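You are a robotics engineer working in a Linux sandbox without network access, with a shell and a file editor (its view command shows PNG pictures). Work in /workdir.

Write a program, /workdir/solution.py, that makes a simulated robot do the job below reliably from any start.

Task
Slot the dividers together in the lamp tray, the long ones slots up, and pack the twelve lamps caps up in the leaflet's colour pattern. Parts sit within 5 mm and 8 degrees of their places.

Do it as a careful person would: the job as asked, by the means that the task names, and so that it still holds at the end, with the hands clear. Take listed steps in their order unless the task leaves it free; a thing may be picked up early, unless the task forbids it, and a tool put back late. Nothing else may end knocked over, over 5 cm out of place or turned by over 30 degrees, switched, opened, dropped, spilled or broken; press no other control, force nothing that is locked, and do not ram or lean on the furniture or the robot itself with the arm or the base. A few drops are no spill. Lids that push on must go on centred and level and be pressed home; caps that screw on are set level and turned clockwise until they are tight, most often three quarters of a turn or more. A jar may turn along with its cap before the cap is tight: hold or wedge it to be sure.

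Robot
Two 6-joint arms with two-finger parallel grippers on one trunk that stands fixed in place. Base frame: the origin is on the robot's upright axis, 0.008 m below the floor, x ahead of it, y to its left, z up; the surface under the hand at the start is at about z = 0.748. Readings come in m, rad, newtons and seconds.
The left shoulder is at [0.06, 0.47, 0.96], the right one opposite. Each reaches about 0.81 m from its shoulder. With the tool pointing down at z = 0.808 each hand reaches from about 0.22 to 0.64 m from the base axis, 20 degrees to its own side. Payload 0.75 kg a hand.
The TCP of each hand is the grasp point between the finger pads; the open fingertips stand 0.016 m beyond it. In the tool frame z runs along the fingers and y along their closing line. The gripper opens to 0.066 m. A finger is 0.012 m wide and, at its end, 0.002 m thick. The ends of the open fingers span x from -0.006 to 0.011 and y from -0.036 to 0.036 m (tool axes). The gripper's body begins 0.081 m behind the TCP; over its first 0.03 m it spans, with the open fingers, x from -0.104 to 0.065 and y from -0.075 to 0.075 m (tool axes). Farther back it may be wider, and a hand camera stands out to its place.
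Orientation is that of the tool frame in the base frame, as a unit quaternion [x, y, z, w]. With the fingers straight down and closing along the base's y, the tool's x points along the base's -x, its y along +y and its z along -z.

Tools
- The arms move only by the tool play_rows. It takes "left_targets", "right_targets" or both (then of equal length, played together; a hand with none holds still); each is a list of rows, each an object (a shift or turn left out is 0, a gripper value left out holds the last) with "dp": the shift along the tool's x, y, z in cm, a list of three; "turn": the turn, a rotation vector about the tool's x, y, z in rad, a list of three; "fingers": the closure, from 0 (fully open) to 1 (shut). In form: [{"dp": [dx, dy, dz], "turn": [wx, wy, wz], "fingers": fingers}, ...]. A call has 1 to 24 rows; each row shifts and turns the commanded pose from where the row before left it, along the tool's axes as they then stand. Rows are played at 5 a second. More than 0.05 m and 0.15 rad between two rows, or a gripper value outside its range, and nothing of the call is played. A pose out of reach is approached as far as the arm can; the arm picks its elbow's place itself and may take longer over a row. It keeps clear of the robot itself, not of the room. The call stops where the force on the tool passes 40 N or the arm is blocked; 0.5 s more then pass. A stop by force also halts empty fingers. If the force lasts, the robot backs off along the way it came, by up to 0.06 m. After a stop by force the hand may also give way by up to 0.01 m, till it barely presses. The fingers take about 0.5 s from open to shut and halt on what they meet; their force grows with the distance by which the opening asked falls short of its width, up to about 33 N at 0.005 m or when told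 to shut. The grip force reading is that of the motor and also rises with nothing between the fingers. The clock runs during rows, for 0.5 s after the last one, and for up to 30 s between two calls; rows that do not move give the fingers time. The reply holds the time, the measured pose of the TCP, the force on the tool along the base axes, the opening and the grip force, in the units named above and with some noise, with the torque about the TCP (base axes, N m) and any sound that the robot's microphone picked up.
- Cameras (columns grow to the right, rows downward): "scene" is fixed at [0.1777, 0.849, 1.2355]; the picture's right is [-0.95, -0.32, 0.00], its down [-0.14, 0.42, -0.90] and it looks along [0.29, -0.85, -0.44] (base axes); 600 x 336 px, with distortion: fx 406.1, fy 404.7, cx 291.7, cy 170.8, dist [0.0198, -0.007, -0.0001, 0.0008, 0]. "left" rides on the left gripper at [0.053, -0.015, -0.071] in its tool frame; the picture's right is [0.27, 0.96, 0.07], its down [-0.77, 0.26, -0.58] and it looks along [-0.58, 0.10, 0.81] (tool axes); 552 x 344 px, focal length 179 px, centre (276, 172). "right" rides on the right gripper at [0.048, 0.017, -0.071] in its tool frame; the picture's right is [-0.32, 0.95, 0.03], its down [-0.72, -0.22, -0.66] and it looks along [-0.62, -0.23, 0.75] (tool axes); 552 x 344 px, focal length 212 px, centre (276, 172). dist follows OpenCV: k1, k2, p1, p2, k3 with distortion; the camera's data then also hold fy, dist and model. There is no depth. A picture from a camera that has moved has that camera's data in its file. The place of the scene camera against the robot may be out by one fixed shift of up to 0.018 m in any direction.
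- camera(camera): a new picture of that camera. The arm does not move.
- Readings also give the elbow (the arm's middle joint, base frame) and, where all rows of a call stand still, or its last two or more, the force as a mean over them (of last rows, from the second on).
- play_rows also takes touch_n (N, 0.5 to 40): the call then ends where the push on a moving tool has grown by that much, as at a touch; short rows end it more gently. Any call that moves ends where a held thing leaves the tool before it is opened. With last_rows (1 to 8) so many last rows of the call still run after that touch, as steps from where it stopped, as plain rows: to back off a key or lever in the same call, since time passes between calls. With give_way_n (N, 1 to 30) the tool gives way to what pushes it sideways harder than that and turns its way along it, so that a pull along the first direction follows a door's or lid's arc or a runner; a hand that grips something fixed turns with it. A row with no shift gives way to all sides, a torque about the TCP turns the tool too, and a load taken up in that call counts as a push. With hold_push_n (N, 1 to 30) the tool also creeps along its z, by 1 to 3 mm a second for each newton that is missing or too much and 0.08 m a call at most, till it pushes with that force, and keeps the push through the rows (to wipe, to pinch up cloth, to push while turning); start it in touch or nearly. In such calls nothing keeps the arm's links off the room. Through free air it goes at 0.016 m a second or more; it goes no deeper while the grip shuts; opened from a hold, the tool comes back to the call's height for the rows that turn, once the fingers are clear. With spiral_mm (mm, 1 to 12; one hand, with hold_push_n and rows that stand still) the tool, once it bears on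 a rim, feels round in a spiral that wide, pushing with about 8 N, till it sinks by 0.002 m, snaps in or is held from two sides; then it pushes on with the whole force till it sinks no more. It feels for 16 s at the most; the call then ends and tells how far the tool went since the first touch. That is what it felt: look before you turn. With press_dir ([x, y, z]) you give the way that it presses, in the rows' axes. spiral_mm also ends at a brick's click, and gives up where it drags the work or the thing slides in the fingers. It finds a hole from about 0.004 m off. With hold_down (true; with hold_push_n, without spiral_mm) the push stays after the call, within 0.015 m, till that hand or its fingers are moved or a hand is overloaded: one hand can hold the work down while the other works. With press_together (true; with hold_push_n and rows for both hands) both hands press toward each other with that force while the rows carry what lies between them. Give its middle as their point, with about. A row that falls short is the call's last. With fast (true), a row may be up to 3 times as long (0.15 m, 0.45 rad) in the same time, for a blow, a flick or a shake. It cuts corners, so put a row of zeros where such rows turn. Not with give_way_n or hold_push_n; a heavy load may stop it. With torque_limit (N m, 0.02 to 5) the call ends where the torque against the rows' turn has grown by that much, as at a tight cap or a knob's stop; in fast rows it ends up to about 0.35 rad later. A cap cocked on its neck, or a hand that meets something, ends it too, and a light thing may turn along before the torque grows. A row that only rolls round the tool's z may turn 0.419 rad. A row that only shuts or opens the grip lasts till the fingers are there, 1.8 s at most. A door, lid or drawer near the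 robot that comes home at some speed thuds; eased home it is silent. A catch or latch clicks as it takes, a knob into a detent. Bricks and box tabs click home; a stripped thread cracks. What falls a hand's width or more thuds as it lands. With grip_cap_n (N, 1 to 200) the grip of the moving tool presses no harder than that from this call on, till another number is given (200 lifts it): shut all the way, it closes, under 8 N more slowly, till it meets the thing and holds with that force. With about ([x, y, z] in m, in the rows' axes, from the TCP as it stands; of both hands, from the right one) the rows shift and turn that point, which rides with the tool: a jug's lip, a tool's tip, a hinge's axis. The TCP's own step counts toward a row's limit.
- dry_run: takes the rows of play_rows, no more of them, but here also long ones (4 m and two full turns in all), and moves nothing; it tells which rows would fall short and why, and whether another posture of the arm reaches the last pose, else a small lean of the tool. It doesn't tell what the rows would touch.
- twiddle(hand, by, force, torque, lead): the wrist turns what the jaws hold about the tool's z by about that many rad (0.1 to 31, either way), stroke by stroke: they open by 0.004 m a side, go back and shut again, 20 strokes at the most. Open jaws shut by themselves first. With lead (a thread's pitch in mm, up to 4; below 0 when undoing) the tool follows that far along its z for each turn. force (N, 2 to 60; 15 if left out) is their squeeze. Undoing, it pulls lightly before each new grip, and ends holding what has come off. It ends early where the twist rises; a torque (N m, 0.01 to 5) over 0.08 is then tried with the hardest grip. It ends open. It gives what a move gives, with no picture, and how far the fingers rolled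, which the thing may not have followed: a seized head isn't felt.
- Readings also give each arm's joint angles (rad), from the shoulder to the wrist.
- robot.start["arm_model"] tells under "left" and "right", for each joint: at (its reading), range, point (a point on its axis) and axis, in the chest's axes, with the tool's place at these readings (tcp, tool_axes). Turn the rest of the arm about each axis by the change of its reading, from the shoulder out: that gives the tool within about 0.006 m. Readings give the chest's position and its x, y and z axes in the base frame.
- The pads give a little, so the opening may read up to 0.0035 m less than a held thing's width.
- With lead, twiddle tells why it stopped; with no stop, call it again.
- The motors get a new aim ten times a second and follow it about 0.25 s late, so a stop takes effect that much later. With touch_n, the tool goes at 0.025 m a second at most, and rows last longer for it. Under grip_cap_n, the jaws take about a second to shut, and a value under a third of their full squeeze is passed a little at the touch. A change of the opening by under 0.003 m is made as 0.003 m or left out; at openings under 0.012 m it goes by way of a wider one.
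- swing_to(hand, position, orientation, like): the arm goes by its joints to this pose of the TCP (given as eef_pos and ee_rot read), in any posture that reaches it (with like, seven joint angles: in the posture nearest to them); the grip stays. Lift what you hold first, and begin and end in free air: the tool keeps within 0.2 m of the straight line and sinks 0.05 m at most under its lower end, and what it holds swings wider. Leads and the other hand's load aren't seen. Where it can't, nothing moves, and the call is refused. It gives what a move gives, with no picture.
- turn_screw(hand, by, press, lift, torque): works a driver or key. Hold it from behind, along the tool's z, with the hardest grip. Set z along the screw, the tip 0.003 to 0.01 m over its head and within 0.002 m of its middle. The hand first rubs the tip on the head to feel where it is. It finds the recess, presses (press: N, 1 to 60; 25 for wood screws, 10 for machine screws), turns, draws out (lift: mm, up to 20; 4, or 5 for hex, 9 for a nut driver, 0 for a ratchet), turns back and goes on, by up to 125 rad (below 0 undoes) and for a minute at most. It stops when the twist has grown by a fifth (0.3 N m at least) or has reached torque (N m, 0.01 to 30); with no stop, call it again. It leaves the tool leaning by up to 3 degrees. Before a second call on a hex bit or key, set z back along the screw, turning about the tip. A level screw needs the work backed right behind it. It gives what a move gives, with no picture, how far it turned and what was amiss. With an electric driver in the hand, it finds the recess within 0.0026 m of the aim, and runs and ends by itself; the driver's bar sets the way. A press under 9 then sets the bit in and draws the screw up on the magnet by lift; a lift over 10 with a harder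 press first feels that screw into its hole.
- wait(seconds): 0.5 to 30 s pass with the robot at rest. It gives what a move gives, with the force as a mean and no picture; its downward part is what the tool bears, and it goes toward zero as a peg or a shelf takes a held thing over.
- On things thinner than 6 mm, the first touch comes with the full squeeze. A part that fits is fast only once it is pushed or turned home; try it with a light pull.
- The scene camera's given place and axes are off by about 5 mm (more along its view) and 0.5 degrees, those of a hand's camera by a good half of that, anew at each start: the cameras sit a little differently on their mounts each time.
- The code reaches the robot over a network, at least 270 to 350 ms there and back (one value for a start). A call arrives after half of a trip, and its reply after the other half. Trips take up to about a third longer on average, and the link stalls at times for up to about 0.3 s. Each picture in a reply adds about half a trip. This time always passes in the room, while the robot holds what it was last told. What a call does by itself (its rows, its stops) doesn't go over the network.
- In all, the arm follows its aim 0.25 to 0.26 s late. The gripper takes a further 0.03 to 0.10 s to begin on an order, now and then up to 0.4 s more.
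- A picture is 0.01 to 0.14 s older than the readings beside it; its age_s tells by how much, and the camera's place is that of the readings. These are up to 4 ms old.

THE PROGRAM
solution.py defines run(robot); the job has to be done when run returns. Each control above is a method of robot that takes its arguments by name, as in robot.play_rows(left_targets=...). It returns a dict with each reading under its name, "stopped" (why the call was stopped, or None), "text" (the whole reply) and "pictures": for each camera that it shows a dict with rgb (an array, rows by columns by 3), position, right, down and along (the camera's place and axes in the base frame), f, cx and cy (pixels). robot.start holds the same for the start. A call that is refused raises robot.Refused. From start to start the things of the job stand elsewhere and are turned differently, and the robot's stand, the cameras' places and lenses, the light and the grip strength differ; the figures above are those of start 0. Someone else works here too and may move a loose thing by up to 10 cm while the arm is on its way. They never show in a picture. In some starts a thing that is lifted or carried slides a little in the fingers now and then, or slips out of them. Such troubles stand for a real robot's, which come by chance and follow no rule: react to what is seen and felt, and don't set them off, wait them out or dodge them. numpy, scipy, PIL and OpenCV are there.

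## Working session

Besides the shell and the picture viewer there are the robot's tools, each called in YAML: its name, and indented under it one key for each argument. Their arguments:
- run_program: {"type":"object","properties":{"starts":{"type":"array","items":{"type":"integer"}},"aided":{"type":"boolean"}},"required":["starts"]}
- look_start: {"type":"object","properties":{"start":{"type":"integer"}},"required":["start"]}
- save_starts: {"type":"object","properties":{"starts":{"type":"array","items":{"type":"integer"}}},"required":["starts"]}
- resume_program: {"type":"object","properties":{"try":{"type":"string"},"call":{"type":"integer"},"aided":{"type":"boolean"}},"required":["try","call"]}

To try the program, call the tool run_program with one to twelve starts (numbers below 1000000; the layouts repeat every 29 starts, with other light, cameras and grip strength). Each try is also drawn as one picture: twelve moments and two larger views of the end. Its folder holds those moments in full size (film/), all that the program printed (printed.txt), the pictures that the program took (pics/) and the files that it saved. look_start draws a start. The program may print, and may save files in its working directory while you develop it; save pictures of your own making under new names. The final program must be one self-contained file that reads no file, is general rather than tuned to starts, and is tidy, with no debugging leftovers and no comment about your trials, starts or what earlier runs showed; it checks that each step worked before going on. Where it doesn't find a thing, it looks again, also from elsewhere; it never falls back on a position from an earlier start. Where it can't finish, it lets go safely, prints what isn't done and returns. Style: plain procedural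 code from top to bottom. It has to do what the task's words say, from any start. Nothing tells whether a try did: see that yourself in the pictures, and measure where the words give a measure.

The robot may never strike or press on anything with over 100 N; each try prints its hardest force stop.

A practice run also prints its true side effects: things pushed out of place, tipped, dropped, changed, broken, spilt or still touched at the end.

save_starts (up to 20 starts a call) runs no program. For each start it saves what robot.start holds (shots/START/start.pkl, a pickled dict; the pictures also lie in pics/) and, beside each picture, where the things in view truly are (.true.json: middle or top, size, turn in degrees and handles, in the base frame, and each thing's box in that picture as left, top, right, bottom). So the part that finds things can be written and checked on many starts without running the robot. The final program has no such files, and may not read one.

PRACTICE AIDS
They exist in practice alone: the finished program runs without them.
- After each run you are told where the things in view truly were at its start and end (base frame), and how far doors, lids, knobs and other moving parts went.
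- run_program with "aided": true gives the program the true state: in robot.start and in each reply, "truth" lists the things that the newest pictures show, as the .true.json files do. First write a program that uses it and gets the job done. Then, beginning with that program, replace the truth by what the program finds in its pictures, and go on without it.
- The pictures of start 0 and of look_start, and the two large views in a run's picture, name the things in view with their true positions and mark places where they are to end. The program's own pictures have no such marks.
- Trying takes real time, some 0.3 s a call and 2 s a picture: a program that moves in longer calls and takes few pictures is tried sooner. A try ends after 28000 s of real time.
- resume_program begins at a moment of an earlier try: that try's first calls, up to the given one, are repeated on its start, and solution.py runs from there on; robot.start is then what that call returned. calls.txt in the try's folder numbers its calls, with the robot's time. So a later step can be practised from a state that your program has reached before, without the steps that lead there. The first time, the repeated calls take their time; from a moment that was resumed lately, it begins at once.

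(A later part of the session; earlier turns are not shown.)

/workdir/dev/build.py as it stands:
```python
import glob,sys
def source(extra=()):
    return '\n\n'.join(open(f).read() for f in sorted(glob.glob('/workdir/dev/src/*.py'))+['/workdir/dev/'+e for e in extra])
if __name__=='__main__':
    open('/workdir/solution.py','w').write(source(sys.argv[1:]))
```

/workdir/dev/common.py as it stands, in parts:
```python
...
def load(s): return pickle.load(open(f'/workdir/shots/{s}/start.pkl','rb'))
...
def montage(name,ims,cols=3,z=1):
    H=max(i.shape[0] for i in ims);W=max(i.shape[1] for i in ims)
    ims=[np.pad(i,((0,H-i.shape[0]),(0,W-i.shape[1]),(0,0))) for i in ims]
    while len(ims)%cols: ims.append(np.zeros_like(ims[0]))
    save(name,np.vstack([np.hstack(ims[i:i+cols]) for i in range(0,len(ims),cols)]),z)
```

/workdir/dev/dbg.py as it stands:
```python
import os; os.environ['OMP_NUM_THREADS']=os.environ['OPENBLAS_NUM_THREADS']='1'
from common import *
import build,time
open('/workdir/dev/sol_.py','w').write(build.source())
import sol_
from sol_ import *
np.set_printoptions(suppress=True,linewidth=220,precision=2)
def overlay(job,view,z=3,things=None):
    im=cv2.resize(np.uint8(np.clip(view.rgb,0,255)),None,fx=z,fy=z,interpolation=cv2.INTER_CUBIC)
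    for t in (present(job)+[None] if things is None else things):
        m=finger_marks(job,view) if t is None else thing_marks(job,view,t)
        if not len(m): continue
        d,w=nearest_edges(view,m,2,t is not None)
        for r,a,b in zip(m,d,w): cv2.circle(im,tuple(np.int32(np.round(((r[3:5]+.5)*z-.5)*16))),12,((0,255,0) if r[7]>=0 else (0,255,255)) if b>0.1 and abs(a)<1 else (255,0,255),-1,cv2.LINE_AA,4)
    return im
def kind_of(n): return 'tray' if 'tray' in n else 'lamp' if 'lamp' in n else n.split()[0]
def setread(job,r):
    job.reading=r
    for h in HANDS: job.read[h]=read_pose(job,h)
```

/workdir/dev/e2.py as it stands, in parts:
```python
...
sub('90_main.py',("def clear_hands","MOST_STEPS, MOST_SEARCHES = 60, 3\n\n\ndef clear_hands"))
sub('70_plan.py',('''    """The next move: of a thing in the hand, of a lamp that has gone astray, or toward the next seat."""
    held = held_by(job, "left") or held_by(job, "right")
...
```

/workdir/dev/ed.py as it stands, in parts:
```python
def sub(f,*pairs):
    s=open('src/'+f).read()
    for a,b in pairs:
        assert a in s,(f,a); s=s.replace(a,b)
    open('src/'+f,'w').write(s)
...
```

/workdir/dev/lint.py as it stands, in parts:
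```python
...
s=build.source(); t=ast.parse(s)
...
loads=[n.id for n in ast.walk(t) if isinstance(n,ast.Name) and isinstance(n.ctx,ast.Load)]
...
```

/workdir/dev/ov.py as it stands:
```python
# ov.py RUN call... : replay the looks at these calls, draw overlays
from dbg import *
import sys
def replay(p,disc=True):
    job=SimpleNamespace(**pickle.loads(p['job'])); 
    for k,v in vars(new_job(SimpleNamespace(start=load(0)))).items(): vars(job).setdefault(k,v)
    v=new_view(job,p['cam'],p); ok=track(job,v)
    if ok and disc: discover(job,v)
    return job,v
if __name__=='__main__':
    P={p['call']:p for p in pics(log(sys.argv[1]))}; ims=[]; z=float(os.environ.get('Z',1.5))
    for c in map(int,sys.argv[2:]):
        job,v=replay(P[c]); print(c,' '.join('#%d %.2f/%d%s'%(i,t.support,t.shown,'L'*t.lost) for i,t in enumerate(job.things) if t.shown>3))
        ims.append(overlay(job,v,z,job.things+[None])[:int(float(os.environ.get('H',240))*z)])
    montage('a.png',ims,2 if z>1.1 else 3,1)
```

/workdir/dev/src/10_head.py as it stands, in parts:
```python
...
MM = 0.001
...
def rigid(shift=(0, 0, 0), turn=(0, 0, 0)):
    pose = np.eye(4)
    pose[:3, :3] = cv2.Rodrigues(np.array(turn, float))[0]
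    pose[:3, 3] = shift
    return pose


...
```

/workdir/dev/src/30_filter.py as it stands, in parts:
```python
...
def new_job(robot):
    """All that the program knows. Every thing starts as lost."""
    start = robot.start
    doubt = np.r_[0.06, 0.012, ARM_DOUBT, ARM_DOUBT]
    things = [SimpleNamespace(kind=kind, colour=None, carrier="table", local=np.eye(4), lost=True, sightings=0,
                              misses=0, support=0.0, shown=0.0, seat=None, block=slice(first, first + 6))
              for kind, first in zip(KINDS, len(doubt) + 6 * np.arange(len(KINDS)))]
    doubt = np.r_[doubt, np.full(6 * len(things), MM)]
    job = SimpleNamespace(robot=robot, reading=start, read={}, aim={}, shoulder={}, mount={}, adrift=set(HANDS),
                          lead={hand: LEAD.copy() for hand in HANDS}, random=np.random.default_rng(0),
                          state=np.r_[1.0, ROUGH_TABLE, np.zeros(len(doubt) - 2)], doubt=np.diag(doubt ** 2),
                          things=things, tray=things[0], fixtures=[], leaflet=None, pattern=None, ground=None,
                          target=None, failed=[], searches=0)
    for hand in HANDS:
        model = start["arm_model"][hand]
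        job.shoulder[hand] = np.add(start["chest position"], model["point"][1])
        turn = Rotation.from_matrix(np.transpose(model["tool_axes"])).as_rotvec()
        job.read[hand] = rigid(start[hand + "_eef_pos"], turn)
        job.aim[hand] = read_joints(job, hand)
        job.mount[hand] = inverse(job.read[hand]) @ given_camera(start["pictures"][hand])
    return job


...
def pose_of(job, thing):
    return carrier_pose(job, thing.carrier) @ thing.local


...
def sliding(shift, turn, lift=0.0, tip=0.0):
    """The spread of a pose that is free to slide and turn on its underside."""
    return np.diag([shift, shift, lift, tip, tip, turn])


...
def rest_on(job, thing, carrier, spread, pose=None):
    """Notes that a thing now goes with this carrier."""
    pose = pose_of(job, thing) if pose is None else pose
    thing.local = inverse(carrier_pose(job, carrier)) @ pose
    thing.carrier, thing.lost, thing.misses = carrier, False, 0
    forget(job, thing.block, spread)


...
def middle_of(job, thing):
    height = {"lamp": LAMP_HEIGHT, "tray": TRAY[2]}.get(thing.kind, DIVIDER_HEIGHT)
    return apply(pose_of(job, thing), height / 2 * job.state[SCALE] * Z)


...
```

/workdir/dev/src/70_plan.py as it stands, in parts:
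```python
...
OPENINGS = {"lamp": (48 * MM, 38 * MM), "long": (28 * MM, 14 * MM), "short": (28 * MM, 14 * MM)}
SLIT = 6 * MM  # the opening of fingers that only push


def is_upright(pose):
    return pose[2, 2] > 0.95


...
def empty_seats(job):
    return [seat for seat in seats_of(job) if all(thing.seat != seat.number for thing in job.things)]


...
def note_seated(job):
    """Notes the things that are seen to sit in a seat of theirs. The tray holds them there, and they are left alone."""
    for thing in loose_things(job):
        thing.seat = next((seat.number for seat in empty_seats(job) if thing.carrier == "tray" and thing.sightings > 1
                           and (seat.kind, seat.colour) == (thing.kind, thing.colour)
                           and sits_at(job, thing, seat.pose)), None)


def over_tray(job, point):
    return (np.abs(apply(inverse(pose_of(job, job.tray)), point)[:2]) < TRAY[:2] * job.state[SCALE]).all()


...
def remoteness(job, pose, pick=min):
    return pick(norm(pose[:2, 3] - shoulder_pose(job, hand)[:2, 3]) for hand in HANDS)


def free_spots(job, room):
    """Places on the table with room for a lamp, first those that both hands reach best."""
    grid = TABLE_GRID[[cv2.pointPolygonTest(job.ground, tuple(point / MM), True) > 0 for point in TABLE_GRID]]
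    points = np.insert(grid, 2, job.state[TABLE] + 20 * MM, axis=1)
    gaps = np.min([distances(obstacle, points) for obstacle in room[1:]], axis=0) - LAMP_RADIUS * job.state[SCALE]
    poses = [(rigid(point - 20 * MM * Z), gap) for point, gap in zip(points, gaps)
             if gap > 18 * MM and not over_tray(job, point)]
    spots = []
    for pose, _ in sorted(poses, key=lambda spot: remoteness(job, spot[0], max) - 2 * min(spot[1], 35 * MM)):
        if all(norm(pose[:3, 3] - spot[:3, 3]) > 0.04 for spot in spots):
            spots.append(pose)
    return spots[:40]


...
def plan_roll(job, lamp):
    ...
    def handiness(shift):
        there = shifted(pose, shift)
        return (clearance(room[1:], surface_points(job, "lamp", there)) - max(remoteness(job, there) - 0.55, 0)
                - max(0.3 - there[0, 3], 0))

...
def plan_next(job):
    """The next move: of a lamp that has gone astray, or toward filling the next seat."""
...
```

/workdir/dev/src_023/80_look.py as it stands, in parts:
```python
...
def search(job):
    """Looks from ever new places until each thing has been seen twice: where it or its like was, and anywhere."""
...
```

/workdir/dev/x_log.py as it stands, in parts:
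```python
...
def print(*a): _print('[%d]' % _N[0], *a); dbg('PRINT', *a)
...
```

View /workdir/runs/023_start122/film.png

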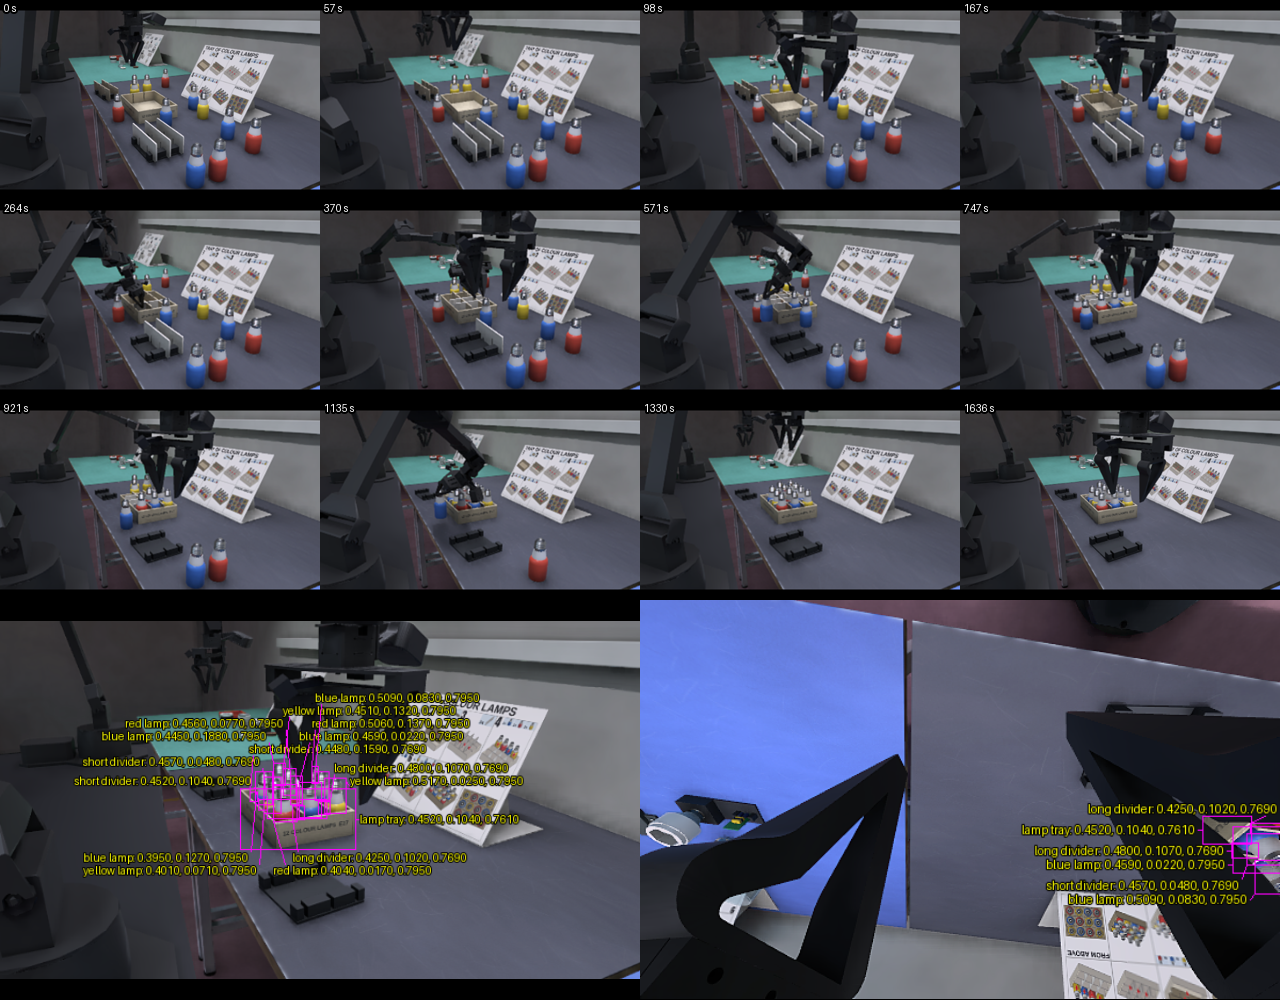

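```bash
cd /workdir/dev; sed -n '676,700p' ../runs/023_start122/calls.txt | tr '\n' ';'; python3 - <<'E'
from common import *
d='/workdir/runs/023_start122/'
cams=[int(l.split()[0]) for l in open(d+'calls.txt') if 'camera' in l]
fs=sorted([f for f in glob.glob(d+'pics/*.png') if not f.split('/')[-1].startswith('000_')],key=lambda f:int(f.split('/')[-1].split('_')[0]))
print(len(cams),len(fs))
ims=[]
for c,f in zip(cams,fs):
    if 674<=c<=703:
        j=json.load(open(f[:-3]+'json')); print(c,f.split('/')[-1],np.round(j['position'],3))
        im=cv2.imread(f)[...,::-1].copy(); cv2.putText(im,str(c),(5,20),0,.7,(0,255,0),2); ims.append(im)
montage('a.png',ims[-12:],3,0.8)
E
```

```text
676 1229.4 s play_rows;677 1229.9 s camera;678 1233.0 s play_rows;679 1234.9 s play_rows;680 1235.3 s camera;681 1240.5 s play_rows;682 1244.9 s play_rows;683 1245.2 s camera;684 1247.7 s play_rows;685 1248.2 s camera;686 1250.7 s play_rows;687 1251.1 s camera;688 1253.1 s play_rows;689 1254.4 s play_rows;690 1255.8 s play_rows;691 1257.2 s play_rows;692 1257.6 s camera;693 1261.1 s play_rows;694 1262.6 s play_rows;695 1263.8 s swing_to;696 1268.2 s play_rows;697 1272.1 s play_rows;698 1272.5 s camera;699 1277.0 s play_rows;700 1280.5 s play_rows;312 312
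677 735_right.png [ 0.282 -0.041  0.906]
680 738_right.png [ 0.282 -0.041  0.965]
683 741_left.png [0.27  0.028 0.963]
685 743_left.png [0.271 0.027 0.943]
687 745_left.png [0.271 0.027 0.908]
692 750_left.png [0.271 0.029 0.907]
698 757_right.png [ 0.294 -0.089  1.121]
701 760_left.png [0.342 0.153 1.122]
703 762_left.png [0.255 0.153 1.124]
```

View /workdir/view/a.png

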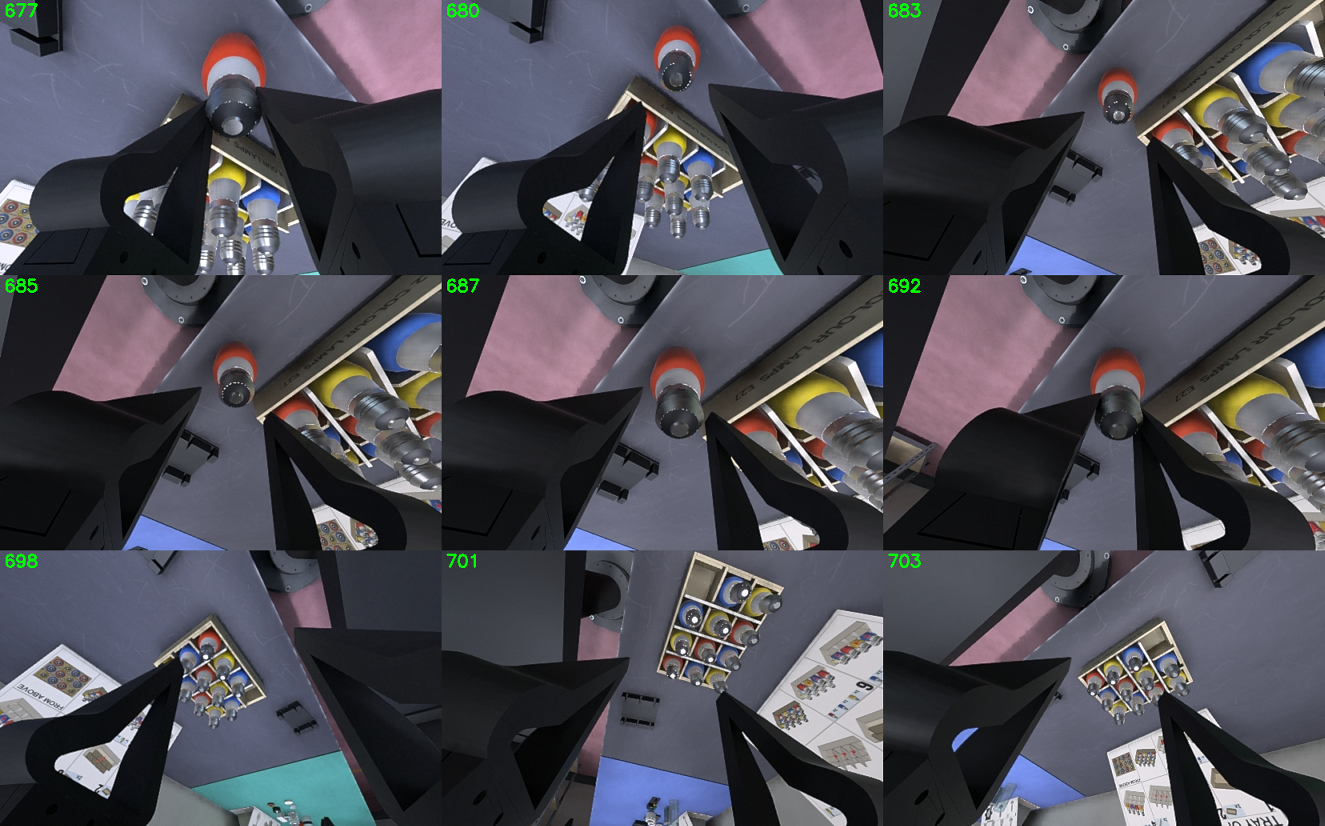

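```bash
cd /workdir/dev; cat > drops.py <<'E'
from ov import *
import re
for f in sorted(glob.glob('/workdir/runs/0*/out.txt')):
    if int(f[14:17])<16: continue
    L=open(f).read().split('\n'); P=None
    for i,l in enumerate(L):
        if 'PRINT' in l and 'left the tool' in l:
            P=P or [(k,r['job']) for k,(n,_,r) in enumerate(log(f.split('/')[3])) if r.get('job')]
            c=int(l[1:].split()[0]); mv=[x for x in L[:i] if 'MOVE' in x][-1]; k=int(re.search(r'#(\d+)',mv)[1])
            a=SimpleNamespace(**pickle.loads([j for n,j in P if n<c][-1])); pa=middle_of(a,a.things[k])
            for n,j in P:
                b=SimpleNamespace(**pickle.loads(j))
                if n>c and not b.things[k].lost: break
            pb=middle_of(b,b.things[k])
            print(f[14:26],pa[:2],'moved',(pb-pa)[:2]*1e3,'upright' if is_upright(pose_of(b,b.things[k])) else 'LYING','regrip' if sum('MOVE' in x and '#%d '%k in x for x in L[:i])>1 else '',re.search(r'tilt \S+',mv)[0],flush=True)
E
python3 drops.py; cat tplan.py; for d in ../runs/02[12]*; do echo -n "$(grep MOVE $d/out.txt | grep lamp | grep -vc held) "; done
```

```text
016_start31/ [0.43 0.24] moved [-56.58  52.25] LYING  tilt 16
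016_start58/ [ 0.43 -0.15] moved [ 29.33 -64.51] LYING  tilt 48
016_start58/ [ 0.46 -0.21] moved [ 12.06 -18.74] LYING regrip tilt 56
016_start59/ [0.56 0.52] moved [ 34.86 -73.58] LYING  tilt 16
017_start59/ [ 0.63 -0.38] moved [-1.71  0.77] upright  tilt 24
017_start59/ [ 0.5  -0.24] moved [ 66.   -44.48] LYING  tilt 8
017_start61/ [0.5  0.52] moved [ 1.04 75.39] LYING  tilt 0
018_start72/ [0.61 0.05] moved [-5.24 -0.34] upright  tilt 40
018_start72/ [0.57 0.39] moved [0.37 4.31] upright  tilt 0
019_start79/ [ 0.76 -0.3 ] moved [ 44.03 -84.14] LYING  tilt 48
019_start84/ [0.35 0.05] moved [58.12 52.51] LYING  tilt 24
021_start92/ [0.4  0.29] moved [92.   19.25] LYING  tilt 24
021_start95/ [ 0.29 -0.13] moved [-36.05  83.98] LYING  tilt 24
022_start101 [0.65 0.15] moved [-75.65  29.54] LYING  tilt 32
022_start104 [ 0.59 -0.02] moved [-38.28 -72.7 ] LYING  tilt 40
022_start104 [0.4  0.38] moved [1.6  0.44] upright  tilt -0
022_start108 [0.48 0.19] moved [78.27 22.54] LYING  tilt 32
022_start108 [0.48 0.36] moved [-1.22 -9.87] upright  tilt 8
022_start110 [0.45 0.37] moved [-1.73 -2.81] upright  tilt -0
from dbg import *
import sys
LEAF=pickle.load(open('leaf.pkl','rb'))
def truth_job(s,seed=0):
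    S=load(s); job=new_job(SimpleNamespace(start=S)); T=truth(s); job.state[TABLE]=min(t['foot_top_z'][0] for t in T); job.state[SCALE]=sc=max(t['size'][0] for t in T)/.221
    rng=np.random.default_rng(seed+s)
    for h in HANDS: job.state[BLOCKS[h]['base']]=rng.normal(size=6)*.006; job.state[BLOCKS[h]['joints']]=rng.normal(size=6)*ARM_DOUBT[6:12]*.8
    for t in T:
        th=new_thing(job,kind_of(t['name']),t['name'].split()[0] if kind_of(t['name'])=='lamp' else None,rigid([*t['centre'][:2],t['foot_top_z'][0]],np.radians(t['yaw'])*Z)); enrol(job,th,sliding(.001,.01))
        if th.kind=='tray':
            job.tray=th
            if th.local[0,1]<0: th.local=th.local@rigid(turn=np.pi*Z)
        if th.kind in HALF_LENGTH: job.fixtures.append(solid(sc*np.array([[[-.7*HALF_LENGTH[th.kind],-.026,-.005],[.7*HALF_LENGTH[th.kind],.026,.02]]]),pose_of(job,th)))
    x,y,a,W,H,t=LEAF[s]
    if .38<W<.5 and t<1.2: job.fixtures.append(solid(np.array([[[0,-W/2,0],[.15,W/2,H]]]),rigid([x,y,job.state[TABLE]],a*Z)@rigid(turn=np.pi/6*Y)))
    for c in COLOURS:
        while sum(t.colour==c for t in job.things)<4:
            p=np.r_[rng.uniform(.28,.68),rng.uniform(-.55,.55),job.state[TABLE]]
            if min(distances(o,p[None]+.02*Z)[0] for o in room_of(job)[1:])>.045 and not over_tray(job,p) and remoteness(job,rigid(p))<.74: enrol(job,new_thing(job,'lamp',c,rigid(p)),sliding(.001,.01))
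    job.pattern=[[dict(zip('RYB',COLOURS))[c] for c in r] for r in('BRYB','YBRY','RYBR')]
    job.ground=cv2.convexHull(np.float32(1000*np.vstack([surface_points(job,t.kind,pose_of(job,t))[:,:2] if t.kind!='lamp' else pose_of(job,t)[None,:2,3] for t in job.things])))
    return job
def tilt(T): return np.degrees(np.arccos(min(1,-T[2,2])))*np.sign(-T[2,0])
if __name__=='__main__':
  for s in (map(int,sys.argv[1:])):
    job=truth_job(s%29,s//29*100); out=[]; t0=time.time(); n=0
    if [len(present(job,k)) for k in('long','short')]!=[2,3]: print(s,'incomplete'); continue
    while any(occupant(job,x) is None for x in seats_of(job)) and n<32:
        m=plan_next(job); n+=1
        if m is None: out.append('STUCK'); break
        out.append('%s%s%s%d%s%s'%({'lamp':'','long':'L','short':'S'}[m.thing.kind],m.hand[0],'>' if m.swap else '',round(tilt(m.put)),'*' if m.seat is None else '','' if m.margin>=AMPLE-1e-6 else '(%.0f)'%(m.margin*1e3)))
        rest_on(job,m.thing,'table' if m.seat is None else 'tray',sliding(.001,.01),m.goal)
    print(s,n,'%.0fs'%(time.time()-t0),' '.join(out),flush=True)
12 12 13 15 15 14 12 14 12 12 12 12 13 15 14 12 16 12 12 13 17 13 13 14 
```

```bash
cd /workdir/dev; cat > tplan2.py <<'E'
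from ov import *
for d in sorted(glob.glob('/workdir/runs/'+sys.argv[1])):
    run=d.split('/')[-1]; c='/tmp/job_%s.pkl'%run
    if not os.path.exists(c): open(c,'wb').write(next(r['job'] for n,k,r in log(run) if r.get('job') and pickle.loads(r['job'])['ground'] is not None))
    job=SimpleNamespace(**pickle.load(open(c,'rb'))); out=[]; n=0; t0=time.time(); worst=9
    while empty_seats(job) and n<32:
        m=plan_next(job); n+=1
        if m is None: out.append('STUCK'); break
        tray=over_tray(job,m.goal[:3,3]); worst=min(worst,m.margin*1e3)
        if not tray: out.append('(%.2f %.2f)'%tuple(m.goal[:2,3]))
        rest_on(job,m.thing,'tray' if tray else 'table',sliding(.001,.01),m.goal); note_seated(job)
    print(run[9:],n,'%.0fs'%(time.time()-t0),'m%.1f'%worst,' '.join(out),flush=True)
E
(python3 tplan2.py '021*' > /tmp/a1.txt & sleep 3; python3 tplan2.py '022*' > /tmp/a2.txt; wait)
cat > /tmp/e.py <<'E'
import sys; sys.path.insert(0,'/workdir/dev')
from ed import *
sub('70_plan.py',('''SLIT = 6 * MM  # the opening of fingers that only push
''','''SLIT = 6 * MM  # the opening of fingers that only push
INLAND = 0.36  # Nearer to the robot than this, a lamp that topples may roll off the table.
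'''),
('''    """Places on the table with room for a lamp, first those that both hands reach best."""
''','''    """Places on the table with room for a lamp, first those that both hands reach well and that are off the edge."""
'''),
('''    poses = [(rigid(point - 20 * MM * Z), gap) for point, gap in zip(points, gaps)
             if gap > 18 * MM and not over_tray(job, point)]
    spots = []
    for pose, _ in sorted(poses, key=lambda spot: remoteness(job, spot[0], max) - 2 * min(spot[1], 35 * MM)):
''','''    poses = [(rigid(point - 20 * MM * Z), min(gap, 35 * MM) + min(point[0], INLAND))
             for point, gap in zip(points, gaps) if gap > 18 * MM and not over_tray(job, point)]
    spots = []
    for pose, _ in sorted(poses, key=lambda spot: remoteness(job, spot[0], max) - 3 * spot[1]):
'''),('max(0.3 - there[0, 3], 0))','max(INLAND - there[0, 3], 0))'),('    return spots[:40]','    return spots[:60]'))
E
python3 /tmp/e.py; python3 lint.py
(python3 tplan2.py '021*' > /tmp/b1.txt & sleep 3; python3 tplan2.py '022*' > /tmp/b2.txt; wait); paste -d'|' <(cat /tmp/a1.txt /tmp/a2.txt) <(cat /tmp/b1.txt /tmp/b2.txt)
```

```text
unused ['run'] twice set()
run unused set() undefined {'setback'} shadow set()
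2150 lines
88 17 6s m8.3 |88 17 8s m8.3 
89 17 17s m5.4 |89 17 14s m5.4 
90 18 19s m6.4 (0.32 0.00)|90 18 18s m6.4 (0.35 0.00)
91 18 14s m8.2 (0.30 0.00)|91 18 12s m8.2 (0.35 0.00)
92 18 28s m2.5 (0.32 0.00)|92 18 27s m2.5 (0.36 0.02)
93 19 10s m5.7 (0.32 0.00) (0.32 0.00)|93 19 10s m5.7 (0.36 -0.07) (0.36 -0.07)
94 17 13s m5.7 |94 17 13s m5.7 
95 17 12s m7.3 |95 17 12s m7.3 
96 17 10s m6.0 |96 17 10s m6.0 
97 17 8s m2.8 |97 17 8s m2.8 
98 17 10s m2.6 |98 17 11s m2.6 
99 17 16s m6.1 |99 17 16s m6.1 
100 17 7s m4.8 |100 17 6s m4.8 
101 17 11s m4.9 |101 17 10s m4.9 
102 18 15s m7.9 (0.35 0.00)|102 18 13s m7.9 (0.36 0.00)
103 17 11s m2.6 |103 17 10s m2.6 
104 17 10s m6.3 |104 17 10s m6.3 
105 17 11s m8.2 |105 17 12s m8.2 
106 17 16s m4.0 |106 17 13s m4.0 
107 18 13s m5.6 (0.33 0.00)|107 18 12s m5.6 (0.36 0.03)
108 17 15s m6.4 |108 17 14s m6.4 
109 18 9s m3.2 (0.36 -0.01)|109 18 9s m3.2 (0.36 -0.01)
110 17 7s m8.1 |110 17 6s m8.1 
111 17 18s m3.6 |111 17 16s m3.6 
```

```bash
cd /workdir/dev && ls && python3 lint.py && python3 build.py && wc -l /workdir/solution.py && diff -r src src_023 | head -80
```

```text
ba.py
ba6.pkl
build.py
calls.py
common.py
crop.py
dbg.py
drops.py
e1.py
e2.py
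ed.py
fing.py
fing2.py
fing3.py
fit6.pkl
good_013.py
jl.py
kin.py
leaf.pkl
leaf.py
lenerr.py
lib0.py
lint.py
mkresume.py
ov.py
pat.py
rel.py
reopen.py
slides.py
sol_.py
src
src_016
src_018
src_019
src_021
src_023
t1.py
t2.py
t3.py
t4.py
t5.py
tctl.py
tp.py
tplan.py
tplan2.py
trk.py
ts.sh
tsurvey.py
x_exp.py
x_log.py
x_probe.py
x_resume.py
x_survey.py
unused ['run'] twice set()
run unused set() undefined {'setback'} shadow set()
2150 lines
2149 /workdir/solution.py
diff -r src/70_plan.py src_023/70_plan.py
9d8
< INLAND = 0.36  # Nearer to the robot than this, a lamp that topples may roll off the table.
230c229
<     """Places on the table with room for a lamp, first those that both hands reach well and that are off the edge."""
---
>     """Places on the table with room for a lamp, first those that both hands reach best."""
234,235c233,234
<     poses = [(rigid(point - 20 * MM * Z), min(gap, 35 * MM) + min(point[0], INLAND))
<              for point, gap in zip(points, gaps) if gap > 18 * MM and not over_tray(job, point)]
---
>     poses = [(rigid(point - 20 * MM * Z), gap) for point, gap in zip(points, gaps)
>              if gap > 18 * MM and not over_tray(job, point)]
237c236
<     for pose, _ in sorted(poses, key=lambda spot: remoteness(job, spot[0], max) - 3 * spot[1]):
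---
>     for pose, _ in sorted(poses, key=lambda spot: remoteness(job, spot[0], max) - 2 * min(spot[1], 35 * MM)):
240c239
<     return spots[:60]
---
>     return spots[:40]
346c345
<                 - max(INLAND - there[0, 3], 0))
---
>                 - max(0.3 - there[0, 3], 0))
```

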